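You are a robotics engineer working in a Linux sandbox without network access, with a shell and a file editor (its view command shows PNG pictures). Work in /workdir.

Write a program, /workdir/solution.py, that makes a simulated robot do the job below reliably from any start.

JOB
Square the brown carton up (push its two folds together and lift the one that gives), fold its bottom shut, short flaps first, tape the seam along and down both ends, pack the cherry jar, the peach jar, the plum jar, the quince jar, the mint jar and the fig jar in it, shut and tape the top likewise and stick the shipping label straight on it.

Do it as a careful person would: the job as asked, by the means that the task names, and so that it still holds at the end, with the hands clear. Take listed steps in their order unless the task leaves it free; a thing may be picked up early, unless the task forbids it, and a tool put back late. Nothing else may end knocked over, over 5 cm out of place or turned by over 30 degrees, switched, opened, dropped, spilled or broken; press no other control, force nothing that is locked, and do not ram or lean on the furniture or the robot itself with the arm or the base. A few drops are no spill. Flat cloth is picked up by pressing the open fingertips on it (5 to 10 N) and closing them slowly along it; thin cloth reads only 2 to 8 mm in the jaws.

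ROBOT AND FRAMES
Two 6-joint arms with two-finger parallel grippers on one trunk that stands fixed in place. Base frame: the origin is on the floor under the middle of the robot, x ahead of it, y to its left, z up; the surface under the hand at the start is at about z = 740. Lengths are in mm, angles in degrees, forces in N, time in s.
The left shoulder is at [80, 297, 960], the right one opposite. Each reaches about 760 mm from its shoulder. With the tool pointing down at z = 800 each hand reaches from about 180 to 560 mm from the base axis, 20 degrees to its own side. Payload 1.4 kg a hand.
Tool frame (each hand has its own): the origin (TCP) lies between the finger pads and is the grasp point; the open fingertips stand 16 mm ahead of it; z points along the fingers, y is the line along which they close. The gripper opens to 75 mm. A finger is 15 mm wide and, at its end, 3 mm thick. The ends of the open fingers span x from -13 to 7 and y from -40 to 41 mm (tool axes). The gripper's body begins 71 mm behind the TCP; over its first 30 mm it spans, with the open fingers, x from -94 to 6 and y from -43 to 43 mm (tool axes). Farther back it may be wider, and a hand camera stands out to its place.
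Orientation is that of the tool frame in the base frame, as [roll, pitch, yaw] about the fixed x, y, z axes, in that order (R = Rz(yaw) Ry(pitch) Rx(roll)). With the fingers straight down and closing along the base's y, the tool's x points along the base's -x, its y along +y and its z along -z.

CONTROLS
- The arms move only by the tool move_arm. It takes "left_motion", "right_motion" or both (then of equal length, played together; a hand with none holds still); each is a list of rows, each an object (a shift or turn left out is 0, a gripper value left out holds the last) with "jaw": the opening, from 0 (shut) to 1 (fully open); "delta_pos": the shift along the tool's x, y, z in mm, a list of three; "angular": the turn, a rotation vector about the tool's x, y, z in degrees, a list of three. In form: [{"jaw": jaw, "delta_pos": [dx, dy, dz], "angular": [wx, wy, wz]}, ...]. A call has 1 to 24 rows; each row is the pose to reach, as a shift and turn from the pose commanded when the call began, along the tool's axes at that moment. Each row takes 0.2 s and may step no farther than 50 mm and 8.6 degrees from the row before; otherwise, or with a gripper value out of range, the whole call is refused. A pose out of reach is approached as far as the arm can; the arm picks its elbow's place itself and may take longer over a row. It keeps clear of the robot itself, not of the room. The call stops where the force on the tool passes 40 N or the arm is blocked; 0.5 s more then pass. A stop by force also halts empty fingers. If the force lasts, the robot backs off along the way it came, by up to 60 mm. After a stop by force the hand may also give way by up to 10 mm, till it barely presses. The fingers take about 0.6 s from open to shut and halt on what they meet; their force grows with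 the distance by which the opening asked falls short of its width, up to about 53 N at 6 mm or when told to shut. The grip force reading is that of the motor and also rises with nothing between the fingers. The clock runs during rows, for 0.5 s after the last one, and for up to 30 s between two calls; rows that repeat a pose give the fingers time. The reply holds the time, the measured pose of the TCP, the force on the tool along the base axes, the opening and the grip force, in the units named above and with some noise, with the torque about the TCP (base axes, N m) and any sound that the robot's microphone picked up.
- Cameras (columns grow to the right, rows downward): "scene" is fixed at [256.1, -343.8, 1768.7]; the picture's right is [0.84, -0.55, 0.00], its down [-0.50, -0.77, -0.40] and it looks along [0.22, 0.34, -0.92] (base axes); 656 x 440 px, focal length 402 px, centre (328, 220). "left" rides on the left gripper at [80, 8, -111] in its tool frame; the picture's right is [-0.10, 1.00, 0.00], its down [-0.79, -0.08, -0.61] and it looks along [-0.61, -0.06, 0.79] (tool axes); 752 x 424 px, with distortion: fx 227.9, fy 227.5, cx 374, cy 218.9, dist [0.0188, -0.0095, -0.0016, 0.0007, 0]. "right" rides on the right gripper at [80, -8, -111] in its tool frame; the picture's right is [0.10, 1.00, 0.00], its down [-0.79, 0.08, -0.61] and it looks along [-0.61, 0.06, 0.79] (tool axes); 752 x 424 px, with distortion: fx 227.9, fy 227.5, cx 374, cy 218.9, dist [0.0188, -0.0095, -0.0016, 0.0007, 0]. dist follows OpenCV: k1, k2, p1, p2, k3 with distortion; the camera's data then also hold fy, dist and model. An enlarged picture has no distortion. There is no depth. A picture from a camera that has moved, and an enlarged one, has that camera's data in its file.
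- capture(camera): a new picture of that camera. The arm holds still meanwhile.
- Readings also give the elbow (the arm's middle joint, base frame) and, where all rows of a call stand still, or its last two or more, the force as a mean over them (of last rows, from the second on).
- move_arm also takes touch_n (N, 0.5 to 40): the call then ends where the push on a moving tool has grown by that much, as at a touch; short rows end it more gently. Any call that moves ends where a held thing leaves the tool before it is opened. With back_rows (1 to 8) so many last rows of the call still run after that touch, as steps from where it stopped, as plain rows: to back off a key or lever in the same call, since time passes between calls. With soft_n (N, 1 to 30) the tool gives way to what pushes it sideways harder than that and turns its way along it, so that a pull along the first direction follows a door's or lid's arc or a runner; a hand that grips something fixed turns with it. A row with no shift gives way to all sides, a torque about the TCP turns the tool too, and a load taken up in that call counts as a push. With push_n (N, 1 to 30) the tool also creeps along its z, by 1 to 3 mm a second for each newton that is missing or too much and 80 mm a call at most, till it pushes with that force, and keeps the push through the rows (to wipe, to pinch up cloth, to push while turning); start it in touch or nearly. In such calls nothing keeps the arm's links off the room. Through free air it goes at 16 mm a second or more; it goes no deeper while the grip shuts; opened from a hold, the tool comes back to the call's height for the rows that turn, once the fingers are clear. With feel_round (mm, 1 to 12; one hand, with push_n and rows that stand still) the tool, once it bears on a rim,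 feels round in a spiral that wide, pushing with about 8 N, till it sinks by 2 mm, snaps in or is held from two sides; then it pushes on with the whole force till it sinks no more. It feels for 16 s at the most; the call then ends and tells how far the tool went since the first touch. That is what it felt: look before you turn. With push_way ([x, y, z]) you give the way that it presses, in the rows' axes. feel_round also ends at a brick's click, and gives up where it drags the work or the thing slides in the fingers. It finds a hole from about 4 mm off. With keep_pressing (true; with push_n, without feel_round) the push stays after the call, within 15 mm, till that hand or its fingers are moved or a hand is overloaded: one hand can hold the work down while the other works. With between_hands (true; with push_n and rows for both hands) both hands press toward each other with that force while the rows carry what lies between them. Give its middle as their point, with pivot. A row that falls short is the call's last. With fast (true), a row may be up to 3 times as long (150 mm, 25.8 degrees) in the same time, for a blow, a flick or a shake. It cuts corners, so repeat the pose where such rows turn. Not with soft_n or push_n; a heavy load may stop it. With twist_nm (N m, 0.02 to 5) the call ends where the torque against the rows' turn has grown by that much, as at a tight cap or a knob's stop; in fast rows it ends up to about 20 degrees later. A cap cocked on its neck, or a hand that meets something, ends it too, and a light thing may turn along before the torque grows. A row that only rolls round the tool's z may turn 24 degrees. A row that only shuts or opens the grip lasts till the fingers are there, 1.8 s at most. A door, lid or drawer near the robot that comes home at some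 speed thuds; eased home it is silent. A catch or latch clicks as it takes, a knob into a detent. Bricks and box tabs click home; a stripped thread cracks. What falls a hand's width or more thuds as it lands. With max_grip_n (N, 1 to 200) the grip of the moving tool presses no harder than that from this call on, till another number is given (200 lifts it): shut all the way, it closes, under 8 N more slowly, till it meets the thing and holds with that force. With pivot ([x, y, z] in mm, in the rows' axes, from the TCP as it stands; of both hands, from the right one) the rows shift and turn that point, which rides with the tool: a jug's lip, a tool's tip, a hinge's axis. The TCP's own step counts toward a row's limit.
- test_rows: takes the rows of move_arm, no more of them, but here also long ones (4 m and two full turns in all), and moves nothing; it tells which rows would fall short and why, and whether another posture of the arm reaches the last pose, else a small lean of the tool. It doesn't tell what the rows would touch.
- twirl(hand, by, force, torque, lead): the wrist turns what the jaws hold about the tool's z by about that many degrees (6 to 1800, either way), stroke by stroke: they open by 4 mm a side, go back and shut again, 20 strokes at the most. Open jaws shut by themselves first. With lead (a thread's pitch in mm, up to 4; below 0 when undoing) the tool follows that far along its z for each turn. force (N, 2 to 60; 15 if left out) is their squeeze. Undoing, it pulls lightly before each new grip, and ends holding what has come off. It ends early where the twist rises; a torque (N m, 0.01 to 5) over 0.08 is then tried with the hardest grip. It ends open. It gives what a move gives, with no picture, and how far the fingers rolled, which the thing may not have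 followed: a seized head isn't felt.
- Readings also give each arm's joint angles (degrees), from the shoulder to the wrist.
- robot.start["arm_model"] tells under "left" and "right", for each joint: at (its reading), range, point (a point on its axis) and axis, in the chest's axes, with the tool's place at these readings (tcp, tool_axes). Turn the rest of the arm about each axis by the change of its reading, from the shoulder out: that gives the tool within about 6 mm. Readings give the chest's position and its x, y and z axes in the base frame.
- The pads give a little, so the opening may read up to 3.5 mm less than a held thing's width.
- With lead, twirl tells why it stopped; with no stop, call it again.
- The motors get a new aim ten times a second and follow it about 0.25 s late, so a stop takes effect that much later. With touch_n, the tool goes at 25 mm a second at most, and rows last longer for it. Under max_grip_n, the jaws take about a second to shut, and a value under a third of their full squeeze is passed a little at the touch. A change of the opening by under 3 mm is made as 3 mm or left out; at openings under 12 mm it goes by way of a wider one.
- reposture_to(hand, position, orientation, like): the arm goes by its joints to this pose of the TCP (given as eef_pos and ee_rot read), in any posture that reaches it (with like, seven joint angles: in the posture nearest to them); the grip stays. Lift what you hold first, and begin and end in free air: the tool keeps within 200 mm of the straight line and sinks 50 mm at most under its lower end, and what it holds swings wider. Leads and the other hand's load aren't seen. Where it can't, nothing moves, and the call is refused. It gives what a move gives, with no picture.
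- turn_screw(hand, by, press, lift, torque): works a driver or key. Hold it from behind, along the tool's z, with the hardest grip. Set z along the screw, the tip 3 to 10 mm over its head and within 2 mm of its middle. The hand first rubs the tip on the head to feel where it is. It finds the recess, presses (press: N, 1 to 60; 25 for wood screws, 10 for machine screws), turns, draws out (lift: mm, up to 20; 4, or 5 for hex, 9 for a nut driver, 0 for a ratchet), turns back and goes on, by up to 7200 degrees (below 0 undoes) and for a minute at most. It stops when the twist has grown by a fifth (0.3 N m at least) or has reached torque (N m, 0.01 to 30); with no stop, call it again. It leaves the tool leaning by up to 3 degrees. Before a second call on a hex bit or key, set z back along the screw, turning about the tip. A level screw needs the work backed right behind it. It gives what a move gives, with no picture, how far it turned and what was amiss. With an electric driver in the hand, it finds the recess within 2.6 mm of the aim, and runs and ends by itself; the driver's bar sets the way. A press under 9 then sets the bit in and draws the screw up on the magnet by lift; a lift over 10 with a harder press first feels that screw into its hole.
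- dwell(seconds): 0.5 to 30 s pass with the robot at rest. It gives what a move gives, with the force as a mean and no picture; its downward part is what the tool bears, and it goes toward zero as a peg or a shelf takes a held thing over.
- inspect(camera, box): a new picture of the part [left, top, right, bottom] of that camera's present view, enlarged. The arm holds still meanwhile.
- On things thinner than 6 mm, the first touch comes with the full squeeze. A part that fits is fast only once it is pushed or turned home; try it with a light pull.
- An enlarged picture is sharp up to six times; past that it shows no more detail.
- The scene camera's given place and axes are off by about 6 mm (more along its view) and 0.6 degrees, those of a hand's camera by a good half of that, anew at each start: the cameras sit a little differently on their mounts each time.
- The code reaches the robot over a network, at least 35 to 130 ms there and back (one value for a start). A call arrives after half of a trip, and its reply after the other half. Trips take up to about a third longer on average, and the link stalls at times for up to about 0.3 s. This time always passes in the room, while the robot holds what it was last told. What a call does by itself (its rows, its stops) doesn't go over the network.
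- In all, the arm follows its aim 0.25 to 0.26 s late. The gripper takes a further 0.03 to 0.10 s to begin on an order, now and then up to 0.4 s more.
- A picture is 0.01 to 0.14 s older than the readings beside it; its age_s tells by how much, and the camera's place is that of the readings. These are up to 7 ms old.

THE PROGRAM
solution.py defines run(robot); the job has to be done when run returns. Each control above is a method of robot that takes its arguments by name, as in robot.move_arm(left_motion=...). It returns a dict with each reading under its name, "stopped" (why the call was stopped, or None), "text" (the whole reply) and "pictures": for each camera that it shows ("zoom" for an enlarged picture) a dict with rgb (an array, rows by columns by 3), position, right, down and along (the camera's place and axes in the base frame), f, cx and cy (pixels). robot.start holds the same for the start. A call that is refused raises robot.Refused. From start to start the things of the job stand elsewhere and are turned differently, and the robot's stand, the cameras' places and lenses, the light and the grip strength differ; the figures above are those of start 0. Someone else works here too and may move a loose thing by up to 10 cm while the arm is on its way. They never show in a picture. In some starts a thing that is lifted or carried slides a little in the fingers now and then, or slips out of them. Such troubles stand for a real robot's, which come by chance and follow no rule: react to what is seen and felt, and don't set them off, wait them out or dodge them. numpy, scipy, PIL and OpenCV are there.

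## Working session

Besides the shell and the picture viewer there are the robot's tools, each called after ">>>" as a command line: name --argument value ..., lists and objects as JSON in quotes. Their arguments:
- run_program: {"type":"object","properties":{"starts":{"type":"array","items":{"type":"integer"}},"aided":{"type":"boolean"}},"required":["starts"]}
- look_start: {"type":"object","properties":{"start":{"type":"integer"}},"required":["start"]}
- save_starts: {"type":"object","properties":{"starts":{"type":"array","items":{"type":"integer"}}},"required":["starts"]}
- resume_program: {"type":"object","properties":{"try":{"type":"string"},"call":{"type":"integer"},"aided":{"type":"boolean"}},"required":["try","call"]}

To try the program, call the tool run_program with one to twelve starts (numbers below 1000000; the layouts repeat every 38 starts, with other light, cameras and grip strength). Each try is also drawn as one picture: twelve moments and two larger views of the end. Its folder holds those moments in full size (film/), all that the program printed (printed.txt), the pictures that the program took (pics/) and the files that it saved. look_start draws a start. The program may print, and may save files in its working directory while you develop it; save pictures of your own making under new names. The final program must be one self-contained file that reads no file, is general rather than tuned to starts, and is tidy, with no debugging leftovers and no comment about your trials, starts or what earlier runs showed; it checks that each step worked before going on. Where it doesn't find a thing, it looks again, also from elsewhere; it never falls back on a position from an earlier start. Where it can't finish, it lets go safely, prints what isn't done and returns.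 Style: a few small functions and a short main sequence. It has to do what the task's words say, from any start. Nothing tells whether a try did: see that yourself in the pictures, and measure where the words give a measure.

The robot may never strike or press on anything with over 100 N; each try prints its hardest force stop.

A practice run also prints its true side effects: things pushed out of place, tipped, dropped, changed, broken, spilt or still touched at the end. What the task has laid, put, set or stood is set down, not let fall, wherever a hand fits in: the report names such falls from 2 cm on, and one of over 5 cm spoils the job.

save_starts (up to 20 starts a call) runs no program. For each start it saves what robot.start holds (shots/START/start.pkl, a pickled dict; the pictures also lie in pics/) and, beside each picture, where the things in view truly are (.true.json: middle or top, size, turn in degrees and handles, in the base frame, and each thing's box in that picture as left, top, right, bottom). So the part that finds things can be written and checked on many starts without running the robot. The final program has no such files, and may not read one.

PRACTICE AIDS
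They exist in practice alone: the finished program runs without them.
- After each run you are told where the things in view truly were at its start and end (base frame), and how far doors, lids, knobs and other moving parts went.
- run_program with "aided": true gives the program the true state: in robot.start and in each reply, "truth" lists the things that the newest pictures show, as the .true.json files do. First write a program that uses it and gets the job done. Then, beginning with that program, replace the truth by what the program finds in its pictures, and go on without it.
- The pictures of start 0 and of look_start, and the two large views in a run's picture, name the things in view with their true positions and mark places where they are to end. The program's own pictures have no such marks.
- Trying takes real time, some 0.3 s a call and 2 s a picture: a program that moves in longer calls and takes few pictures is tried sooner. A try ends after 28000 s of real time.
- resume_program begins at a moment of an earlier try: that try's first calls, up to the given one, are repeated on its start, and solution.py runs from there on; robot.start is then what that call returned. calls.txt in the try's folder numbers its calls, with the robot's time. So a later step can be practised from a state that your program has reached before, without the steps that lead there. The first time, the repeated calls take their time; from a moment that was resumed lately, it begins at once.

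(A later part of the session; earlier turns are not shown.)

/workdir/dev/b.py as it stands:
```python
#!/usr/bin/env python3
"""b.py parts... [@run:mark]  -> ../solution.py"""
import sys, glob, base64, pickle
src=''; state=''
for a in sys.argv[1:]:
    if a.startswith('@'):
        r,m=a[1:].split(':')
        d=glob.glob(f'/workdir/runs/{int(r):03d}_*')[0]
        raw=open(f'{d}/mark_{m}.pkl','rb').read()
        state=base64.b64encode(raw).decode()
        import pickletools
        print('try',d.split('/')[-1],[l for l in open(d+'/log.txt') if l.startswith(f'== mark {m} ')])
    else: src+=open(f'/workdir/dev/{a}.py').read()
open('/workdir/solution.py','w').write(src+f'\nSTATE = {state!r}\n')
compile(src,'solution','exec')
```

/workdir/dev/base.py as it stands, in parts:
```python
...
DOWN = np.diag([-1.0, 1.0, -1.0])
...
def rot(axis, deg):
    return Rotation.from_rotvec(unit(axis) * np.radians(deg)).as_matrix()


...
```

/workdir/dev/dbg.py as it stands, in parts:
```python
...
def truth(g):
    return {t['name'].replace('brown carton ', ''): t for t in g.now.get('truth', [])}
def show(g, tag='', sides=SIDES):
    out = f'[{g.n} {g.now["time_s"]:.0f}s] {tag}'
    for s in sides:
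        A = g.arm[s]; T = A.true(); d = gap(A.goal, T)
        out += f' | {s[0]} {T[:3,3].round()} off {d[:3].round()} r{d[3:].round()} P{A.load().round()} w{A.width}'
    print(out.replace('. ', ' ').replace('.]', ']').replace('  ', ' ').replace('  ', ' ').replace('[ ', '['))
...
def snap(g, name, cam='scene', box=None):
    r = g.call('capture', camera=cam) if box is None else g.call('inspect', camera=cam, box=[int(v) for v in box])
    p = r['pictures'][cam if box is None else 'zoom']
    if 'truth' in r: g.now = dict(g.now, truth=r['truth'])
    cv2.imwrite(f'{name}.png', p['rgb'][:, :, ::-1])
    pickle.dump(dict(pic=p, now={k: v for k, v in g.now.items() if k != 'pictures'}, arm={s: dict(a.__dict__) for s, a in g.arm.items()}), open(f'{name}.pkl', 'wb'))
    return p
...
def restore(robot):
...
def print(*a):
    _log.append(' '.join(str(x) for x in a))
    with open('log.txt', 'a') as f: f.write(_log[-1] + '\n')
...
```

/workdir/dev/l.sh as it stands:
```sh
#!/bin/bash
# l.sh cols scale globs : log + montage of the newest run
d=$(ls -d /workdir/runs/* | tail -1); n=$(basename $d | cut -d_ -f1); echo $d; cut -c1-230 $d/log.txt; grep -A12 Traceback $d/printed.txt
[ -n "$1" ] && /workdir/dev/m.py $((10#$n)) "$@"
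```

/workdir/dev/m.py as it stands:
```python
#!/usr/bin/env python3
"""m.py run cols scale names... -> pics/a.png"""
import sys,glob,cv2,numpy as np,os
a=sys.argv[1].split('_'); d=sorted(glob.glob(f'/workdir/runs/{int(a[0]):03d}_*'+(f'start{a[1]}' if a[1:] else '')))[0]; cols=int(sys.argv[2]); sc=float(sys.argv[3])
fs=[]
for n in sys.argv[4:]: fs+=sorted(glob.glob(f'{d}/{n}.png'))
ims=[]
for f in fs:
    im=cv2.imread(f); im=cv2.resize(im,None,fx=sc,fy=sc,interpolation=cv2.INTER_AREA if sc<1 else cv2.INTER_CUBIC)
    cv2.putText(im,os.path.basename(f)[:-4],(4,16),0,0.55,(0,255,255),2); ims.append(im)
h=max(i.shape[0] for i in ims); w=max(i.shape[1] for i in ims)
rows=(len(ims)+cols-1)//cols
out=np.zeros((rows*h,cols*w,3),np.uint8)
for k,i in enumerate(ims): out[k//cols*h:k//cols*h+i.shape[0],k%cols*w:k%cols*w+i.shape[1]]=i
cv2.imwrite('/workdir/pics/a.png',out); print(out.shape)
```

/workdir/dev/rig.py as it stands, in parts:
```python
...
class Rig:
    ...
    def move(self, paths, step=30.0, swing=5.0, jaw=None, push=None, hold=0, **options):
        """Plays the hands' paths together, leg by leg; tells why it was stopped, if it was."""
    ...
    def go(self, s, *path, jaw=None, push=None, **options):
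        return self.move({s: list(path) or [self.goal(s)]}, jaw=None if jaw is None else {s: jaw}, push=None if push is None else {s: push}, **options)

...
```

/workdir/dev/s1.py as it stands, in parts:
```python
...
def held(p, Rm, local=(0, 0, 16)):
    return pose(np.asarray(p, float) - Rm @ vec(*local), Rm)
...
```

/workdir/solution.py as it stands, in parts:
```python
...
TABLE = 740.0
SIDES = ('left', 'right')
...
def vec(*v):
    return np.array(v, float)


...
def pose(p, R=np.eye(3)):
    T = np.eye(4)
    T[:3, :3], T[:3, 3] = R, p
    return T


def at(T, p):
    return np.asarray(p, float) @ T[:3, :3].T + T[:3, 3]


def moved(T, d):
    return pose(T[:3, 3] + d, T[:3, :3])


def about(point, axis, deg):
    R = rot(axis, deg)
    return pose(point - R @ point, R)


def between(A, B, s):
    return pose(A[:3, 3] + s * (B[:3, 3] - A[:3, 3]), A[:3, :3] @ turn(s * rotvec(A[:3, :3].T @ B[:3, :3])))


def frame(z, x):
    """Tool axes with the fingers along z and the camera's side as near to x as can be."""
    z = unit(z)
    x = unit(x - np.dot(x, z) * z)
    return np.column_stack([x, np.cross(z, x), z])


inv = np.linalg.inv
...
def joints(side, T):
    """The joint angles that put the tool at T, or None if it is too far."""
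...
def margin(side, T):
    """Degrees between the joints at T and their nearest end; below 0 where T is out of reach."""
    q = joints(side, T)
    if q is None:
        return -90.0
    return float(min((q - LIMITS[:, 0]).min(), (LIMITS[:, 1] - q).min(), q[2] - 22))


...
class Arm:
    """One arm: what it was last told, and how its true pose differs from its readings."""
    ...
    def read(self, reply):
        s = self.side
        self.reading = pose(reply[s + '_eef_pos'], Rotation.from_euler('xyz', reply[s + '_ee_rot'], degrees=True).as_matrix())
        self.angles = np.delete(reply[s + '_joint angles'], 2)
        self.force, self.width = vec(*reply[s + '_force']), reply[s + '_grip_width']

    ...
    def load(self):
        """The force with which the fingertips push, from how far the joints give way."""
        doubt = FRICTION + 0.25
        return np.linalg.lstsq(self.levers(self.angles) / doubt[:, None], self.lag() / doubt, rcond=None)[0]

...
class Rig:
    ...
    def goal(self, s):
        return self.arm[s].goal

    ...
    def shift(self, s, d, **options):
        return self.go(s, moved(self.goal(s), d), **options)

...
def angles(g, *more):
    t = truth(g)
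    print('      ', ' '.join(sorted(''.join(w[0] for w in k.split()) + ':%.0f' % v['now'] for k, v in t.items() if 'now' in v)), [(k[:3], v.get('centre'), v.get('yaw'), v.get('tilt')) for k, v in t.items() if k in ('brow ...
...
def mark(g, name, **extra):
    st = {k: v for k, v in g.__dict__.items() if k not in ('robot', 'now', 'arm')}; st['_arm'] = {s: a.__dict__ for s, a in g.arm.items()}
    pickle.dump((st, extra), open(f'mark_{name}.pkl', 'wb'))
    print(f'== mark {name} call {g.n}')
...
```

```bash
/workdir/dev/l.sh
```

```text
/workdir/runs/016_start37
[2 4s] | l [439 235 754] off [0 -2 -1] r[-0 -1 -1] P[1 1 1] w0.0 | r [433 -163 757] off [-2 -2 0] r[1 0 1] P[2 2 -6] w0.0
[3 6s] in | l [440 235 753] off [1 -2 -1] r[-2 -0 -0] P[0 -4 -9] w0.0 | r [434 -148 759] off [-1 2 2] r[1 0 -0] P[1 6 -4] w0.0
[4 8s] lift | l [440 235 753] off [1 -2 -1] r[-2 -1 -0] P[0 -5 -9] w0.0 | r [436 -143 806] off [1 3 1] r[0 0 -0] P[-1 7 3] w0.0
[5 9s] load | l [439 236 751] off [1 -1 -2] r[-1 -1 -0] P[0 -13 -12] w0.0 | r [437 -139 809] off [3 6 2] r[1 -0 -1] P[0 24 -1] w0.0
       bw:178 lbf:0 ltf:0 lw:2 rbf:-0 rtf:-0 rw:2 [('bro', [441.0, 119.0, 757.0], -90.0, 8)]
[7 11s] pop | l [439 236 751] off [1 -1 -2] r[-1 -1 -0] P[0 -13 -12] w0.0 | r [439 -141 812] off [4 4 2] r[0 -1 -0] P[-3 21 7] w0.0
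       bbf:0 bw:178 fbf:0 lbf:0 ltf:0 lw:2 rbf:-0 [('bro', [442.0, 119.0, 758.0], -89.0, 9)]
[9 13s] pop | l [439 236 751] off [1 -1 -2] r[-1 -1 -0] P[0 -13 -12] w0.0 | r [439 -142 815] off [4 3 2] r[0 -1 -1] P[-4 19 9] w0.0
       bbf:0 bw:178 fbf:-0 lbf:0 ltf:0 lw:2 rbf:-0 [('bro', [442.0, 119.0, 760.0], -89.0, 9)]
[11 14s] 40 | l [439 237 753] off [1 -1 -1] r[-2 -0 0] P[0 -5 -10] w0.0 | r [437 -137 843] off [3 -15 -6] r[-4 -1 -2] P[-2 10 1] w0.0
       bw:178 fbf:-0 ftf:-0 lbf:0 ltf:0 lw:2 rbf:-0 [('bro', [441.0, 122.0, 768.0], -90.0, 14)]
[13 17s] 85 | l [440 237 753] off [1 -1 -0] r[-2 -0 1] P[0 -3 -7] w0.0 | r [434 -22 895] off [-0 0 2] r[-0 0 -0] P[1 4 -4] w0.0
       bbf:-0 bw:100 lbf:0 ltf:0 lw:80 rbf:-0 rtf:-0 rw:80 [('bro', [441.0, 117.0, 750.0], -90.0, 3)]
[15 19s] 25 | l [441 237 754] off [2 -1 0] r[-1 -1 1] P[0 -1 -4] w0.0 | r [440 -159 862] off [6 2 2] r[0 -1 1] P[-2 -3 2] w0.0
       bw:156 fbf:0 ftf:-0 lbf:0 ltf:0 lw:24 rw:24 [('bro', [440.0, 118.0, 742.0], -90.0, 0)]
[18 22s] V | l [440 237 754] off [2 -1 0] r[-1 -1 1] P[0 -1 -4] w0.0 | r [435 -115 823] off [0 2 -1] r[-0 0 0] P[2 1 -2] w45.4
[19 26s] 90 | l [442 239 752] off [3 2 -1] r[-0 -1 0] P[0 -3 -1] w0.0 | r [436 24 916] off [1 7 7] r[2 -0 -0] P[1 2 -5] w45.4
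       bbf:-0 bw:88 lbf:0 ltf:0 lw:92 rbf:-0 rw:92 [('bro', [440.0, 117.0, 743.0], -91.0, 1)]
[21 29s] 90 | l [440 125 758] off [2 4 -1] r[2 -1 0] P[1 -4 -2] w0.0 | r [444 -94 917] off [9 4 7] r[2 -2 0] P[-1 1 -2] w45.4
       bbf:0 bw:88 lbf:0 ltf:0 lw:92 rbf:-0 rw:92 [('bro', [443.0, 4.0, 745.0], -89.0, 2)]
== mark d0 call 22
[23 30s] press | l [441 125 757] off [3 3 -1] r[2 -1 0] P[1 -3 -1] w0.0 | r [441 -74 912] off [6 14 10] r[4 -1 0] P[-0 -2 -14] w44.8
       bbf:0 bw:80 lbf:0 ltf:0 lw:100 rbf:-0 rw:100 [('bro', [443.0, 4.0, 745.0], -89.0, 2)]
       bbf:0 btf:0 bw:81 fbf:0 rbf:-0 rtf:-0 rw:99 [('bro', [443.0, 4.0, 742.0], -89.0, 0)]
   >> ['stopped in row 23 (right hand): the force on the tool passed its limit at 44 N (the readings are from after the stop); the commanded pose is now the measured one']
[27 39s] 150 | l [435 281 975] off [-3 2 1] r[-1 0 -0] P[-0 -1 -1] w0.0 | r [426 7 869] off [0 0 0] r[0 0 0] P[0 0 -0] w45.1
       bbf:0 btf:0 bw:45 fbf:0 rbf:-0 rtf:-0 rw:135 [('bro', [440.0, -14.0, 742.0], -87.0, 0)]
== mark d60 call 28
[29 44s] 100 | l [435 281 975] off [-3 2 1] r[-1 0 -0] P[-0 -1 -1] w0.0 | r [431 -62 888] off [-4 7 -14] r[2 2 1] P[-3 -9 13] w45.6
       bbf:0 btf:0 bw:63 fbf:0 rbf:-0 rtf:-0 rw:117 [('bro', [441.0, -26.0, 742.0], -87.0, 0)]
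       bbf:0 btf:0 bw:91 lw:89 rbf:-0 rtf:-0 rw:89 [('bro', [440.0, -27.0, 742.0], -87.0, 0)]
       box [440.2 -27.9 818.6] x [ -6. 100.   1.] z [100.   6.  -0.]
== mark square call 32
```

```bash
cd /workdir/dev; cat > e4.py <<'EOF'
def run(robot):
    g, _ = restore(robot)
    x0, yl = 420, 220
    RL = lambda t: rot(X,-t)@rot(Y,-0)@DOWN
    RR = lambda t: rot(X,t)@rot(Y,-20)@DOWN
    def stop(y, z, t): return held((x0, y, z), RL(t))
    def shove(y, z, t): return held((x0, y, z), RR(t))
    def both(l, r, f, down, **o): return g.move({L:l, R:r}, push={L:(0,-f*.6,-down),R:(0,f,0)}, **o)
    def th():
        snap(g,'t'); t=truth(g); return max([t[k]['now'] for k in ('left wall','right wall') if k in t]+[180-t[k]['now'] for k in ('back wall',) if k in t]), t['brown carton']
    g.move({L: stop(yl+9, 860, 32), R: shove(yl-380, 860, 5)}, jaw={L:0,R:0})
    for tl, tr, h in [(32,5,45),(32,20,45),(32,35,45),(32,15,110),(32,30,110),(45,15,110),(45,30,110),(20,15,45),(45,15,45)]:
        l0 = stop(yl+7, 740, tl)
        g.move({L: stop(yl+7, 741, tl), R: shove(yl-380, 742, 5)}, step=15)
        both(l0, shove(yl-368, 742, 5), 7, 10, step=4)
        r0 = shove(yl+5-np.sqrt(373**2-h*h), 742+h, tr)
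        both(l0, r0, 9, 10, step=10)
        out=[th()[0]]
        for f in (14,19,24,29,33):
            both([l0]*2, [r0]*2, f, 12); a,c=th(); out.append(a)
            if a>out[0]+3: break
        print(tl,tr,h,out,f,c['centre'],c['tilt'],c['yaw']); show(g)
        both(l0, r0, 5, 8); both(l0, shove(yl-368, 744, 5), 5, 8, step=15)
        g.move({L: stop(yl+9, 750, tl), R: shove(yl-385, 750, 5)}, push={L:(0,0,0),R:(0,0,0)})
EOF
./b.py base rig calv dbg s1 e4
```

```text
(no output)
```

>>> run_program --starts '[37]' --aided true

```text
start 37: the program ran to its end; ended at 127 s after 150 calls; force stops 0; side effects: none; picture: runs/017_start37/film.png
truly, at the start (base frame, mm): brown carton middle [440.0, 110.0, 742.0], turned -90.0 degrees; cherry jar middle [634.0, 268.0, 770.0], turned 34.0 degrees; brown carton inside top [400.0, 110.0, 818.0], turned -90.0 degrees; peach jar middle [479.0, 336.0, 770.0], turned -90.0 degrees; plum jar middle [425.0, 478.0, 770.0], turned -170.0 degrees; quince jar middle [345.0, 316.0, 770.0], turned 68.0 degrees; mint jar middle [628.0, 180.0, 770.0], turned 109.0 degrees; fig jar middle [629.0, 368.0, 770.0], turned 34.0 degrees; shipping label middle [525.0, -390.0, 815.0], turned -90.0 degrees; brown carton back bottom flap middle [356.0, -40.0, 751.0], turned to 0.0 degrees (shut 90.0, open 0.0); brown carton right bottom flap middle [360.0, -75.0, 744.0], turned to -0.0 degrees (shut 90.0, open 0.0); brown carton left bottom flap middle [360.0, 145.0, 748.0], turned to 0.0 degrees (shut 90.0, open 0.0); brown carton front bottom flap middle [356.0, 110.0, 742.0], turned to 0.0 degrees (shut 90.0, open 0.0); brown carton back wall middle [440.0, -40.0, 751.0], turned to 178.0 degrees (shut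 90.0, open 0.0); brown carton right wall middle [440.0, -75.0, 744.0], turned to 2.0 degrees (shut 90.0, open 0.0); brown carton left wall middle [440.0, 145.0, 748.0], turned to 2.0 degrees (shut 90.0, open 0.0)
truly, at the end (base frame, mm): brown carton middle [436.0, 116.0, 742.0], turned -91.0 degrees; cherry jar middle [634.0, 268.0, 770.0], turned 34.0 degrees; brown carton inside top [396.0, 116.0, 818.0], turned -91.0 degrees; peach jar middle [466.0, 354.0, 765.0], turned -3.0 degrees; plum jar middle [425.0, 478.0, 770.0], turned -170.0 degrees; quince jar middle [345.0, 316.0, 770.0], turned 68.0 degrees; mint jar middle [628.0, 180.0, 770.0], turned 109.0 degrees; fig jar middle [629.0, 368.0, 770.0], turned 34.0 degrees; shipping label middle [525.0, -390.0, 815.0], turned -90.0 degrees; brown carton left wall middle [436.0, 151.0, 752.0], turned to 5.0 degrees (shut 90.0, open 0.0); red tape gun middle [449.0, -246.0, 769.0], turned 10.0 degrees; brown carton right wall middle [432.0, -70.0, 748.0], turned to 5.0 degrees (shut 90.0, open 0.0); brown carton left bottom flap middle [356.0, 152.0, 752.0], turned to 0.0 degrees (shut 90.0, open 0.0); brown carton right bottom flap middle [352.0, -68.0, 748.0], turned to 0.0 degrees (shut 90.0, open 0.0); brown carton left top flap middle [516.0, 149.0, 752.0], turned to 0.0 degrees (shut 90.0, open 0.0); brown carton back wall middle [433.0, -34.0, 759.0], turned to 175.0 degrees (shut 90.0, open 0.0)
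truly, parts that move: brown carton back bottom flap turns from 90 (shut) to 0 (open) degrees: 0 at the start, 0 to 0 on the way, 0 at the end; brown carton right bottom flap turns from 90 (shut) to 0 (open) degrees: -0 at the start, -0 to -0 on the way, 0 at the end; brown carton left bottom flap turns from 90 (shut) to 0 (open) degrees: 0 at the start, 0 to 0 on the way, 0 at the end; brown carton front bottom flap turns from 90 (shut) to 0 (open) degrees: 0 at the start, 0 to 0.2 on the way, 0.2 at the end; brown carton back wall turns from 90 (shut) to 0 (open) degrees: 178 at the start, 130.9 to 178 on the way, 175 at the end; brown carton right wall turns from 90 (shut) to 0 (open) degrees: 2 at the start, 2 to 49.1 on the way, 5 at the end; brown carton left wall turns from 90 (shut) to 0 (open) degrees: 2 at the start, 2 to 49.1 on the way, 5 at the end; brown carton left top flap turns from 90 (shut) to 0 (open) degrees: 0 at the start, 0 to 0 on the way, 0 at the end
```

```bash
/workdir/dev/l.sh
```

```text
/workdir/runs/017_start37
32 5 45 [2.0, 2.0, 2.0, 2.0, 2.0, 2.0] 33 [442.0, 115.0, 756.0] 8 -90.0
[15 13s] | l [420 231 752] off [-0 -4 -2] r[-1 -0 0] P[0 -17 -8] w0.0 | r [416 -139 807] off [2 7 5] r[1 -0 -1] P[-0 30 -3] w0.0
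32 20 45 [2.0, 2.1, 2.1, 2.1, 2.1, 2.1] 33 [442.0, 115.0, 756.0] 8 -90.0
[32 25s] | l [417 231 755] off [-3 -5 2] r[-2 1 0] P[1 -20 -14] w0.0 | r [415 -144 806] off [1 7 5] r[1 -1 2] P[-2 29 1] w0.0
32 35 45 [2.0, 2.0, 2.0, 2.0, 2.0, 2.0] 33 [441.0, 117.0, 758.0] 8 -91.0
[49 38s] | l [421 233 752] off [1 -3 -2] r[-1 -1 -0] P[0 -18 -10] w0.0 | r [418 -146 809] off [3 8 9] r[3 -1 1] P[-2 26 4] w0.0
32 15 110 [2.1, 2.1, 2.1, 2.1, 2.1, 2.1] 33 [440.0, 123.0, 779.0] 20 -91.0
[66 52s] | l [417 234 751] off [-3 -2 -2] r[-1 0 -0] P[1 -19 -10] w0.0 | r [421 -122 880] off [7 13 13] r[4 -1 -1] P[-2 30 -4] w0.0
32 30 110 [2.0, 2.0, 2.0, 2.0, 2.0, 49.1] 33 [430.0, 115.0, 757.0] 7 -95.0
[83 67s] | l [421 233 751] off [1 -2 -2] r[-1 -1 0] P[0 -18 -8] w0.0 | r [402 -94 900] off [-13 45 35] r[15 3 4] P[0 9 -0] w0.0
45 15 110 [14.5, 14.5, 14.5, 14.5, 14.5, 3.0] 33 [434.0, 144.0, 742.0] 0 -93.0
[100 82s] | l [415 215 760] off [-5 -23 9] r[-8 1 -0] P[0 0 -2] w0.0 | r [409 -61 905] off [-5 74 39] r[21 2 4] P[-0 1 1] w0.0
45 30 110 [2.0, 2.0, 2.0, 2.0, 2.1, 2.1] 33 [435.0, 139.0, 742.0] 0 -93.0
[117 97s] | l [423 216 759] off [3 -23 8] r[-6 -1 -0] P[-0 -2 -3] w0.0 | r [399 -86 904] off [-15 53 39] r[18 4 5] P[0 3 -0] w0.0
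20 15 45 [2.0, 2.0, 2.0, 2.0, 2.0, 2.0] 33 [438.0, 111.0, 742.0] 0 -93.0
[134 112s] | l [420 201 761] off [0 -31 6] r[-8 1 3] P[1 -3 -3] w0.0 | r [407 -81 837] off [-8 68 35] r[20 1 6] P[1 3 -1] w0.0
45 15 45 [21.400000000000006, 21.7, 22.30000000000001, 24.80000000000001] 24 [434.0, 115.0, 742.0] 0 -92.0
[147 123s] | l [416 238 750] off [-4 -0 -1] r[0 -1 -2] P[1 -11 -7] w0.0 | r [412 -136 811] off [-3 13 9] r[4 0 2] P[1 20 -5] w0.0
```

```bash
cd /workdir/dev
cat > e4.py <<'EOF'
def run(robot):
    g, _ = restore(robot)
    x0, yl = 425, 220
    RL = lambda t: rot(X,-t)@rot(Y,-0)@DOWN
    RR = lambda t: rot(X,t)@rot(Y,-15)@DOWN
    def stop(y, z, t): return held((x0, y, z), RL(t))
    def shove(y, z, t): return held((x0, y, z), RR(t))
    def both(l, r, f, down, **o): return g.move({L:l, R:r}, push={L:(0,-f*.6,-down),R:(0,f,0)}, **o)
    def th():
        snap(g,'t'); t=truth(g); return round(max([t[k]['now'] for k in ('left wall','right wall') if k in t]+[180-t[k]['now'] for k in ('back wall',) if k in t]),1), t['brown carton']
    g.move({L: stop(yl+9, 860, 32), R: shove(yl-380, 860, 5)}, jaw={L:0,R:0})
    h=70
    for tl in (6,12,17,22,27,32):
        l0 = stop(yl+8, 740, tl)
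        g.move({L: stop(yl+8, 741, tl), R: shove(yl-380, 741, 5)}, step=15)
        both(l0, shove(yl-368, 741, 5), 7, 10, step=4)
        r0 = lambda tr: shove(yl+5-np.sqrt(373**2-h*h), 741+h, tr)
        both(l0, r0(8), 9, 10, step=10)
        out=[th()[0]]
        both([l0]*3, [r0(8)]*3, 27, 14)
        for tr in (8,14,20,26,32,38):
            both(l0, r0(tr), 27, 14, swing=1.5); a,c=th(); out.append(a)
            if a>out[0]+3: break
        print(tl,h,out,tr,c['centre'],c['tilt'],c['yaw']); show(g)
        both(l0, r0(10), 5, 8); both(l0, shove(yl-368, 744, 5), 5, 8, step=15)
        g.move({L: stop(yl+10, 750, tl), R: shove(yl-385, 770, 5)}, push={L:(0,0,0),R:(0,0,0)})
        if a>3: g.go(R, shove(yl-385,800,0), shove(yl-290,800,0), shove(yl-290,748,0), shove(yl-290,780,0), shove(yl-385,780,0))
EOF
./b.py base rig calv dbg s1 e4
```

```text
(no output)
```

>>> run_program --starts '[37]' --aided true

```text
start 37: the program ran to its end; ended at 117 s after 121 calls; force stops 0; side effects: none; picture: runs/018_start37/film.png
truly, at the start (base frame, mm): brown carton middle [440.0, 110.0, 742.0], turned -90.0 degrees; cherry jar middle [634.0, 268.0, 770.0], turned 34.0 degrees; brown carton inside top [400.0, 110.0, 818.0], turned -90.0 degrees; peach jar middle [479.0, 336.0, 770.0], turned -90.0 degrees; plum jar middle [425.0, 478.0, 770.0], turned -170.0 degrees; quince jar middle [345.0, 316.0, 770.0], turned 68.0 degrees; mint jar middle [628.0, 180.0, 770.0], turned 109.0 degrees; fig jar middle [629.0, 368.0, 770.0], turned 34.0 degrees; shipping label middle [525.0, -390.0, 815.0], turned -90.0 degrees; brown carton back bottom flap middle [356.0, -40.0, 751.0], turned to 0.0 degrees (shut 90.0, open 0.0); brown carton right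 bottom flap middle [360.0, -75.0, 744.0], turned to -0.0 degrees (shut 90.0, open 0.0); brown carton left bottom flap middle [360.0, 145.0, 748.0], turned to 0.0 degrees (shut 90.0, open 0.0); brown carton front bottom flap middle [356.0, 110.0, 742.0], turned to 0.0 degrees (shut 90.0, open 0.0); brown carton back wall middle [440.0, -40.0, 751.0], turned to 178.0 degrees (shut 90.0, open 0.0); brown carton right wall middle [440.0, -75.0, 744.0], turned to 2.0 degrees (shut 90.0, open 0.0); brown carton left wall middle [440.0, 145.0, 748.0], turned to 2.0 degrees (shut 90.0, open 0.0)
truly, at the end (base frame, mm): brown carton middle [443.0, 117.0, 742.0], turned -90.0 degrees; cherry jar middle [634.0, 268.0, 770.0], turned 34.0 degrees; brown carton inside top [403.0, 117.0, 818.0], turned -90.0 degrees; peach jar middle [479.0, 336.0, 770.0], turned -90.0 degrees; plum jar middle [425.0, 478.0, 770.0], turned -170.0 degrees; quince jar middle [345.0, 316.0, 770.0], turned 68.0 degrees; mint jar middle [628.0, 180.0, 770.0], turned 109.0 degrees; fig jar middle [629.0, 368.0, 770.0], turned 34.0 degrees; shipping label middle [525.0, -390.0, 815.0], turned -90.0 degrees; brown carton left wall middle [443.0, 152.0, 748.0], turned to 2.0 degrees (shut 90.0, open 0.0); red tape gun middle [449.0, -246.0, 769.0], turned 10.0 degrees; brown carton left bottom flap middle [363.0, 152.0, 748.0], turned to 0.0 degrees (shut 90.0, open 0.0); brown carton right wall middle [443.0, -68.0, 744.0], turned to 2.0 degrees (shut 90.0, open 0.0); brown carton right bottom flap middle [363.0, -68.0, 744.0], turned to -0.0 degrees (shut 90.0, open 0.0); brown carton left top flap middle [523.0, 152.0, 748.0], turned to 0.0 degrees (shut 90.0, open 0.0); brown carton front bottom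 flap middle [359.0, 117.0, 742.0], turned to 0.0 degrees (shut 90.0, open 0.0)
truly, parts that move: brown carton back bottom flap turns from 90 (shut) to 0 (open) degrees: 0 at the start, 0 to 0.1 on the way, 0.1 at the end; brown carton right bottom flap turns from 90 (shut) to 0 (open) degrees: -0 at the start, -0 to -0 on the way, -0 at the end; brown carton left bottom flap turns from 90 (shut) to 0 (open) degrees: 0 at the start, 0 to 0 on the way, 0 at the end; brown carton front bottom flap turns from 90 (shut) to 0 (open) degrees: 0 at the start, 0 to 0 on the way, 0 at the end; brown carton back wall turns from 90 (shut) to 0 (open) degrees: 178 at the start, 178 to 178 on the way, 178 at the end; brown carton right wall turns from 90 (shut) to 0 (open) degrees: 2 at the start, 2 to 2 on the way, 2 at the end; brown carton left wall turns from 90 (shut) to 0 (open) degrees: 2 at the start, 2 to 2 on the way, 2 at the end; brown carton left top flap turns from 90 (shut) to 0 (open) degrees: 0 at the start, 0 to 0 on the way, 0 at the end
```

```bash
/workdir/dev/l.sh
```

```text
/workdir/runs/018_start37
6 70 [2.0, 2.0, 2.0, 2.0, 2.0, 2.0, 2.0] 38 [442.0, 118.0, 765.0] 12 -90.0
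[18 18s] | l [424 227 753] off [-1 -3 -3] r[0 -0 1] P[1 -14 -12] w0.0 | r [425 -144 829] off [4 7 6] r[2 -2 1] P[-3 19 5] w0.0
12 70 [2.0, 2.0, 2.0, 2.0, 2.0, 2.0, 2.0] 38 [441.0, 118.0, 765.0] 12 -90.0
[38 37s] | l [426 229 753] off [1 -3 -2] r[-2 -0 -1] P[0 -15 -14] w0.0 | r [424 -143 830] off [4 8 7] r[2 -2 1] P[-2 20 3] w0.0
17 70 [2.0, 2.0, 2.0, 2.0, 2.0, 2.0, 2.0] 38 [442.0, 119.0, 765.0] 12 -90.0
[58 56s] | l [425 230 753] off [-0 -3 -3] r[-1 -1 -1] P[1 -14 -11] w0.0 | r [425 -142 830] off [4 9 7] r[2 -2 1] P[-2 19 3] w0.0
22 70 [2.0, 2.0, 2.0, 2.0, 2.0, 2.0, 2.0] 38 [441.0, 119.0, 765.0] 12 -90.0
[78 75s] | l [426 232 752] off [1 -2 -3] r[-1 -1 -1] P[0 -13 -10] w0.0 | r [424 -143 830] off [4 8 7] r[2 -1 1] P[-2 19 4] w0.0
27 70 [2.0, 2.0, 2.0, 2.0, 2.0, 2.0, 2.0] 38 [442.0, 119.0, 765.0] 12 -90.0
[98 93s] | l [427 233 752] off [2 -2 -2] r[-1 -1 -1] P[1 -14 -10] w0.0 | r [423 -142 830] off [2 9 7] r[3 -1 1] P[-1 20 2] w0.0
32 70 [2.0, 2.0, 2.0, 2.0, 2.0, 2.0, 2.0] 38 [442.0, 120.0, 765.0] 12 -90.0
[118 112s] | l [427 235 751] off [2 -1 -3] r[-1 -1 -1] P[1 -13 -10] w0.0 | r [422 -142 830] off [1 9 7] r[3 -1 1] P[-1 19 3] w0.0
```

```bash
cd /workdir/dev
cat > s2.py <<'EOF'
L, R = SIDES
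def held(p, Rm, local=(0, 0, 16)):
    return pose(np.asarray(p, float) - Rm @ vec(*local), Rm)
def sc(deg):
    return np.sin(np.radians(deg)), np.cos(np.radians(deg))
def lying(C):
    return C @ pose((0, 0, 78.5), np.column_stack([Y, Z, X]))
def rested(B):
    corners = at(B, [(i * 113, j * 78.5, k * 121.3) for i in (-1, 1) for j in (-1, 1) for k in (-1, 1)])
    return moved(B, (0, 0, TABLE - corners[:, 2].min()))

def square(g, C, shift, goal):
    """C: frame on the table under the front wall's middle, x along the tube toward its top, y toward the left fold."""
    E = 42
    Rr = frame(rot(Y, E) @ X, Y)
    way = lambda *v: C[:3, :3] @ vec(*v)
    def stop(y, z, t=32): return C @ held((-15, y, z), rot(X, -t) @ DOWN)
    def hook(x, z, jaw=22): return C @ held((x, -150, z), Rr, (0, -jaw / 2, 16))
    def flap(th, dy=0, e=E):
        s, c = sc(th)
        return C @ held(vec(-46, dy - 150 * c, 5.3 + 150 * s) + rot(Y, e) @ vec(-48, 0, 0), frame(rot(Y, e) @ X, Y))
    hold = lambda z: C @ held((0, 20, z), rot(X, -25) @ rot(Y, -10) @ DOWN)
    g.move({L: hold(120), R: hook(-135, 120)}, jaw={L: 0, R: 22})
    g.move({L: hold(10), R: hook(-135, 3.5)}, push={L: (0, 0, -5)}, step=20); g.go(L, push=(0, 0, -15)); show(g)
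    g.go(R, hook(-114, 3.5), step=5); show(g, 'at'); snap(g, 'a0', R)
    g.go(R, hook(-114, 17), hook(-100, 26), hook(-88, 34), step=4); show(g, 'in'); snap(g, 'a1', R)
    g.go(R, flap(2), jaw=0, step=3, hold=2); show(g, 'pinch'); snap(g, 'a2'); angles(g)
    mark(g, 'pinch')
    g.go(L, hold(40), stop(119, 30), stop(119, 0), push=(0, 0, 0), step=15); g.go(L, push=(0, 0, -8))
    g.go(R, flap(2, 6), push=way(0, 6, 0), step=3)
    g.go(R, *[flap(a, 6) for a in range(5, 31, 3)]); show(g, 30); snap(g, 'a3'); angles(g)
    g.go(R, *[flap(a, 6) for a in range(35, 91, 5)], push=way(0, 3, 0)); show(g, 90); snap(g, 'a4'); angles(g)
    g.move({L: [stop(119, 5), stop(113 + shift, 5)], R: [flap(90, 6), flap(90, shift)]}, push={L: way(0, -3, 0)}, step=12); show(g, 'over'); snap(g, 'a5'); angles(g)
    g.go(R, flap(95, shift), push=way(0, 2, -8), step=4)
    g.go(L, stop(143 + shift, 10), stop(240 + shift, 160), stop(270 + shift, 220), push=(0, 0, 0)); snap(g, 'a6'); angles(g)
    g.go(R, *[flap(a, shift) for a in range(100, 151, 5)], push=(0, 0, -5)); show(g, 150); snap(g, 'a7'); angles(g)
    g.go(R, *[flap(a, shift) for a in range(145, 89, -5)], push=(0, 0, 0)); show(g, 90); truebox(g, 'a8')
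    mark(g, 'square')
    B0 = lying(C @ pose((0, shift, 0)))
    B1 = pose(goal[:3, 3], about(X * 0, C[:3, 1], 90)[:3, :3] @ B0[:3, :3])
    grip = lambda e: inv(B0) @ flap(90, shift, e)
    g.go(R, *[rested(between(B0, B1, s)) @ grip(E * (1 - s)) for s in np.linspace(.1, 1, 10)], step=15); show(g, 'up'); truebox(g, 'a9')
    g.go(R, *[moved(between(rested(B1), goal, s) @ grip(0), (0, 0, 3)) for s in np.linspace(.2, 1, 5)], goal @ grip(0), step=15); truebox(g, 'b0')
    g.grip(R, 30); g.shift(R, (0, 0, 60))
EOF
cat > e3.py <<'EOF'
def run(robot):
    g, _ = restore(robot)
    square(g, pose((440, 110, 740)), -100, pose((400, 0, 861.3), rot(Z, 160) @ rot(X, 180)))
    truebox(g,'b1')
    mark(g,'stand')
EOF
./b.py base rig calv dbg s2 e3
cat > t4.py <<'EOF'
exec(open('../solution.py').read())
class Fake:
    def __init__(s):
        s.start=pickle.load(open('../shots/37/start.pkl','rb'))
    def move_arm(s,**k): return dict(s.start,text='',stopped=None)
    def dwell(s,**k): return dict(s.start,text='',stopped=None)
def snap(*a,**k): pass
snapat=mark=angles=show=snap
def truebox(*a): return FAKEB
FAKEB=pose((400, 0, 861.3), rot(Z, 160) @ rot(X, 180))
print=builtins.print
_o=Arm.order
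def order(self,T,p):
    r=_o(self,T,p); m=margin(self.side,r); w=at(r,(-44,0,-166))
    if m<6: print(self.side,T[:3,3].round(),'margin',round(m),joints(self.side,r).round(),w.round())
    return r
Arm.order=order
run(Fake())
EOF
python3 t4.py | head -30
```

```text
right [295. -34. 898.] margin 1 [ 56.  -8. 138.  16. 115. 117.] [ 201.  -92. 1046.]
   !! margin right [ 57.5  -7.3 140.5  13.  118.3 122.1]
right [296. -35. 894.] margin 0 [ 57.  -7. 140.  13. 118. 118.] [ 193.  -91. 1036.]
   !! margin right [ 59.1  -6.2 142.3  10.7 121.6 127.5]
right [297. -36. 891.] margin 0 [ 59.  -6. 142.  11. 122. 118.] [ 186.  -90. 1025.]
   !! margin right [ 60.8  -5.1 143.8   8.6 125.  133. ]
right [298. -38. 887.] margin 0 [ 61.  -5. 144.   9. 125. 118.] [ 179.  -88. 1016.]
   !! margin right [ 62.5  -3.6 144.9   7.  128.4 138.9]
right [299. -39. 883.] margin 1 [ 63.  -4. 145.   7. 128. 117.] [ 172.  -85. 1007.]
   !! margin right [ 64.2  -1.5 145.5   5.8 131.8 145. ]
right [300. -40. 879.] margin 1 [ 64.  -2. 146.   6. 132. 117.] [166. -81. 997.]
   >> ['']
   !! margin right [ 64.2   2.4 147.7  -0.2 131.8 145. ]
right [300. -40. 859.] margin 0 [ 64.   2. 148.  -0. 132. 118.] [166. -82. 977.]
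   !! margin right [ 64.2   6.9 149.4  -6.4 131.8 145. ]
right [300. -40. 840.] margin 0 [ 64.   7. 149.  -6. 132. 118.] [166. -82. 958.]
   !! margin right [ 64.2  11.9 150.7 -12.7 131.8 145. ]
right [300. -40. 821.] margin 0 [ 64.  12. 151. -13. 132. 118.] [166. -82. 938.]
   !! margin right [ 64.2  17.4 151.6 -19.  131.8 145.1]
right [300. -40. 801.] margin 0 [ 64.  17. 152. -19. 132. 118.] [165. -82. 919.]
   !! margin right [ 64.2  23.2 152.  -25.2 131.8 145.1]
right [300. -40. 782.] margin 0 [ 64.  23. 152. -25. 132. 118.] [165. -83. 899.]
   !! margin right [ 64.2  29.3 151.9 -31.1 131.8 145.1]
right [300. -40. 762.] margin 0 [ 64.  29. 152. -31. 132. 118.] [165. -83. 880.]
   >> ['']
   >> ['']
   !! margin right [ 62.9  29.5 151.4 -31.8 129.8 141.2]
right [305. -40. 762.] margin 0 [ 63.  29. 151. -32. 130. 118.] [171. -83. 880.]
   !! margin right [ 62.   29.7 151.  -32.5 128.7 140.2]
right [309. -40. 762.] margin 1 [ 62.  30. 151. -32. 129. 117.] [176. -82. 880.]Traceback (most recent call last):
  File "/workdir/dev/t4.py", line 18, in <module>
    run(Fake())
    ~~~^^^^^^^^
  File "<string>", line 390, in run
  File "<string>", line 385, in square
  File "<string>", line 273, in go
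  File "<string>", line 244, in move
  File "/workdir/dev/t4.py", line 14, in order
    r=_o(self,T,p); m=margin(self.side,r); w=at(r,(-44,0,-166))
  File "<string>", line 198, in order
Stuck: the right hand cannot reach [467.   1. 993.]
```

```bash
cd /workdir/dev; python3 - <<'EOF'
s=open('s2.py').read()
s=s.replace("Rr = frame(rot(Y, E) @ X, Y)","Rr = frame(rot(Y, E) @ X, -Y)").replace("Rr, (0, -jaw / 2, 16))","Rr, (0, jaw / 2, 16))").replace("frame(rot(Y, e) @ X, Y))","frame(rot(Y, e) @ X, -Y))")
a=s.index("    B1 = pose(goal")
s=s[:a]+'''    grip = lambda e: inv(B0) @ flap(90, shift, e)
    def stage(s, yaw, e):
        return rested(pose(B0[:3, 3] + s * (goal[:3, 3] - B0[:3, 3]), rot(Z, yaw) @ rot(C[:3, 1], 90 * s) @ B0[:3, :3])) @ grip(e)
    g.go(R, *[stage(s, 0, E - (E + 10) * s) for s in np.linspace(.1, 1, 10)], step=15); show(g, 'up'); truebox(g, 'a9')
    g.go(R, *[moved(stage(1, -110 * s, -10 + 20 * s), (0, 0, 3)) for s in np.linspace(.1, 1, 10)], stage(1, -110, 5), step=15); truebox(g, 'b0')
    g.grip(R, 30); g.shift(R, (0, 0, 50))
'''
open('s2.py','w').write(s)
s=open('t4.py').read().replace("def move_arm(s,**k): return dict(s.start,text='',","def move_arm(s,**k): return dict(s.start,text='left_',").replace("if m<6: print","if m<6 and np.random.rand()<.3: print").replace("print=builtins.print","print=lambda *a: None if '!!' in str(a[0]) else builtins.print(*a)")
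open('t4.py','w').write(s)
EOF
sed -i 's/pose((400, 0, 861.3)/pose((390, -50, 861.3)/' e3.py; ./b.py base rig calv dbg s2 e3; python3 t4.py | head -30
```

```text
left [425. 288. 974.] margin 2 [-11.  35.  67.  86.  61. -10.] [ 465.  376. 1115.]
right [456. -59. 973.] margin 1 [ 38.  49.  36.  87.  94. -44.] [ 430.  -13. 1142.]
right [457. -63. 974.] margin 0 [ 37.  51.  31.  88.  93. -41.] [ 438.  -14. 1144.]
right [456. -67. 974.] margin 0 [ 36.  53.  28.  88.  93. -38.] [ 444.  -17. 1144.]
right [456. -72. 974.] margin 0 [ 36.  54.  25.  88.  93. -35.] [ 451.  -20. 1145.]
right [451. -89. 974.] margin -4 [ 32.  58.  18.  88.  91. -23.] [ 472.  -39. 1147.]
right [448. -94. 974.] margin 0 [ 32.  55.  22.  88.  90. -20.] [ 471.  -47. 1150.]
```

```bash
cd /workdir/dev; python3 - <<'EOF'
s=open('s2.py').read()
s=s.replace("Rr = frame(rot(Y, E) @ X, -Y)","skew = lambda e: rot(Y, e) @ rot(Z, 22) @ frame(X, -Y)\n    Rr = skew(E)").replace("Rr, (0, jaw / 2, 16))","Rr, (7, jaw / 2, 16))").replace("frame(rot(Y, e) @ X, -Y))","skew(e))")
s=s.replace("E - (E + 10) * s","E - (E + 12) * s").replace("-10 + 20 * s), (0, 0, 3)","-12 + 12 * s), (0, 0, 3)").replace("stage(1, -110, 5)","stage(1, -110, 3)")
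s=s.replace("stop(270 + shift, 220)","stop(270 + shift, 190)")
open('s2.py','w').write(s)
EOF
./b.py base rig calv dbg s2 e3; python3 t4.py | head -30
```

```text
(no output)
```

>>> run_program --starts '[37]' --aided true

```text
start 37: the program ran to its end; ended at 53 s after 33 calls; force stops 0; side effects: none; picture: runs/019_start37/film.png
truly, at the start (base frame, mm): brown carton middle [440.0, 110.0, 742.0], turned -90.0 degrees; cherry jar middle [634.0, 268.0, 770.0], turned 34.0 degrees; brown carton inside top [400.0, 110.0, 818.0], turned -90.0 degrees; peach jar middle [479.0, 336.0, 770.0], turned -90.0 degrees; plum jar middle [425.0, 478.0, 770.0], turned -170.0 degrees; quince jar middle [345.0, 316.0, 770.0], turned 68.0 degrees; mint jar middle [628.0, 180.0, 770.0], turned 109.0 degrees; fig jar middle [629.0, 368.0, 770.0], turned 34.0 degrees; shipping label middle [525.0, -390.0, 815.0], turned -90.0 degrees; brown carton back bottom flap middle [356.0, -40.0, 751.0], turned to 0.0 degrees (shut 90.0, open 0.0); brown carton right bottom flap middle [360.0, -75.0, 744.0], turned to -0.0 degrees (shut 90.0, open 0.0); brown carton left bottom flap middle [360.0, 145.0, 748.0], turned to 0.0 degrees (shut 90.0, open 0.0); brown carton front bottom flap middle [356.0, 110.0, 742.0], turned to 0.0 degrees (shut 90.0, open 0.0); brown carton back wall middle [440.0, -40.0, 751.0], turned to 178.0 degrees (shut 90.0, open 0.0); brown carton right wall middle [440.0, -75.0, 744.0], turned to 2.0 degrees (shut 90.0, open 0.0); brown carton left wall middle [440.0, 145.0, 748.0], turned to 2.0 degrees (shut 90.0, open 0.0)
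truly, at the end (base frame, mm): brown carton middle [488.0, 109.0, 742.0], turned -77.0 degrees; cherry jar middle [634.0, 268.0, 770.0], turned 34.0 degrees; brown carton inside top [449.0, 100.0, 818.0], turned -77.0 degrees; peach jar middle [479.0, 340.0, 770.0], turned -90.0 degrees; plum jar middle [425.0, 478.0, 770.0], turned -170.0 degrees; quince jar middle [345.0, 316.0, 770.0], turned 68.0 degrees; mint jar middle [628.0, 180.0, 770.0], turned 109.0 degrees; fig jar middle [629.0, 368.0, 770.0], turned 34.0 degrees; shipping label middle [525.0, -390.0, 815.0], turned -90.0 degrees; brown carton left wall middle [478.0, 151.0, 778.0], turned to 26.1 degrees (shut 90.0, open 0.0); brown carton left bottom flap middle [400.0, 133.0, 778.0], turned to 0.1 degrees (shut 90.0, open 0.0); brown carton left top flap middle [556.0, 169.0, 779.0], turned to -0.9 degrees (shut 90.0, open 0.0); brown carton front bottom flap middle [406.0, 90.0, 742.0], turned to 0.1 degrees (shut 90.0, open 0.0); brown carton back bottom flap middle [436.0, -41.0, 811.0], turned to 0.3 degrees (shut 90.0, open 0.0); brown carton right bottom flap middle [449.0, -83.0, 775.0], turned to 0.2 degrees (shut 90.0, open 0.0); brown carton back wall middle [518.0, -23.0, 812.0], turned to 153.9 degrees (shut 90.0, open 0.0)
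truly, parts that move: brown carton back bottom flap turns from 90 (shut) to 0 (open) degrees: 0 at the start, -17.6 to 0.3 on the way, 0.3 at the end; brown carton right bottom flap turns from 90 (shut) to 0 (open) degrees: -0 at the start, -1.1 to 0.2 on the way, 0.2 at the end; brown carton left bottom flap turns from 90 (shut) to 0 (open) degrees: 0 at the start, 0 to 0.1 on the way, 0.1 at the end; brown carton front bottom flap turns from 90 (shut) to 0 (open) degrees: 0 at the start, 0 to 0.1 on the way, 0.1 at the end; brown carton back wall turns from 90 (shut) to 0 (open) degrees: 178 at the start, 95.2 to 178 on the way, 153.9 at the end; brown carton right wall turns from 90 (shut) to 0 (open) degrees: 2 at the start, 2 to 26.1 on the way, 26.1 at the end; brown carton left wall turns from 90 (shut) to 0 (open) degrees: 2 at the start, 2 to 84.8 on the way, 26.1 at the end; brown carton left top flap turns from 90 (shut) to 0 (open) degrees: 0 at the start, -1.3 to 0 on the way, -0.9 at the end
```

```bash
/workdir/dev/l.sh 3 0.65 'a[0-37]' b1
```

```text
/workdir/runs/019_start37
   >> ["right hand out of reach, approached as far as the arm can: row 6 (row 6: the arm would meet the robot's body; short by 10.0 mm and 0.0 degrees)"]
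[3 8s] | l [427 136 762] off [-10 -0 -2] r[-1 3 1] P[2 -3 -17] w0.0 | r [300 -39 774] off [1 2 2] r[1 -0 0] P[0 -0 -1] w21.6
[4 9s] at | l [428 136 762] off [-9 -0 -2] r[-1 3 1] P[2 -3 -17] w0.0 | r [319 -33 765] off [-1 6 2] r[0 -1 2] P[11 4 -9] w21.3
[6 13s] in | l [436 133 763] off [-1 -3 -2] r[-2 1 1] P[1 -1 -15] w0.0 | r [334 -42 778] off [-13 -2 -16] r[-2 4 2] P[4 0 2] w21.8
[8 14s] pinch | l [439 133 763] off [2 -4 -2] r[-2 0 1] P[0 -0 -13] w0.0 | r [339 -46 784] off [-8 -1 -9] r[-3 2 3] P[6 2 -0] w4.2
       bbf:-18 bw:178 fbf:0 lbf:0 ltf:0 lw:2 rbf:-0 [('bro', [451.0, 108.0, 742.0], -85.0, 0)]
== mark pinch call 9
[13 22s] 30 | l [427 240 752] off [2 2 -1] r[-1 -1 -0] P[-0 -2 -9] w0.0 | r [348 -11 867] off [0 10 6] r[2 -2 1] P[1 3 -3] w2.5
       bbf:-11 bw:178 fbf:0 lbf:0 ltf:-1 lw:2 rbf:-0 [('bro', [457.0, 133.0, 792.0], -89.0, 24)]
[15 25s] 90 | l [428 242 752] off [3 4 -1] r[-1 -2 -1] P[-0 -4 -12] w0.0 | r [350 104 951] off [3 -6 13] r[0 -4 -3] P[6 8 -10] w3.4
       bbf:-7 bw:105 fbf:0 lbf:0 ltf:-1 lw:75 rbf:-1 [('bro', [449.0, 129.0, 762.0], -95.0, 12)]
[17 28s] over | l [427 135 756] off [2 4 -2] r[1 -1 0] P[1 -4 -1] w0.0 | r [354 12 952] off [7 8 14] r[2 -4 0] P[2 4 -6] w3.4
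       bbf:-8 bw:96 fbf:0 lbf:0 ltf:-1 lw:84 rbf:-1 [('bro', [454.0, 22.0, 762.0], -92.0, 11)]
   >> ['stopped in row 8 (right hand): the held thing left the tool; the commanded pose is now the measured one']
       bbf:0 bw:154 fbf:0 lbf:0 ltf:-1 lw:26 rbf:0 [('bro', [488.0, 109.0, 742.0], -77.0, 0)]
[22 35s] 150 | l [420 250 902] off [0 0 0] r[0 0 0] P[0 -0 -0] w0.0 | r [341 136 859] off [-6 3 -3] r[0 1 0] P[3 1 -4] w0.0
       bbf:0 bw:154 fbf:0 lbf:0 ltf:-1 lw:26 rbf:0 [('bro', [488.0, 109.0, 742.0], -77.0, 0)]
[24 38s] 90 | l [420 250 903] off [0 0 0] r[0 0 0] P[0 -0 -0] w0.0 | r [348 10 944] off [1 6 7] r[2 -1 1] P[3 1 -3] w0.0
       bbf:0 bw:154 fbf:0 lbf:0 ltf:-1 lw:26 rbf:0 [('bro', [488.0, 109.0, 742.0], -77.0, 0)]
       box [500.1  44.5 763.4] x [-14.  91.  38.] z [ 96.  22. -18.]
== mark square call 25
[26 42s] up | l [420 250 903] off [0 0 0] r[0 0 0] P[0 -0 -0] w0.0 | r [452 -52 973] off [-2 4 4] r[2 -1 0] P[-0 -1 -2] w0.0
       bbf:0 bw:154 lbf:0 ltf:-1 lw:26 rbf:0 rw:26 [('bro', [488.0, 109.0, 742.0], -77.0, 0)]
       box [504.3  37.6 768.9] x [-24.  94.  23.] z [97. 25.  1.]
       bbf:0 bw:154 fbf:0 lbf:0 ltf:-1 lw:26 rbf:0 [('bro', [488.0, 109.0, 742.0], -77.0, 0)]
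       box [500.1  44.5 763.4] x [-14.  91.  38.] z [ 96.  22. -18.]
       bbf:0 bw:154 fbf:0 lbf:0 ltf:-1 lw:26 rbf:0 [('bro', [488.0, 109.0, 742.0], -77.0, 0)]
       box [500.1  44.5 763.4] x [-14.  91.  38.] z [ 96.  22. -18.]
== mark stand call 33
(572, 1467, 3)
```

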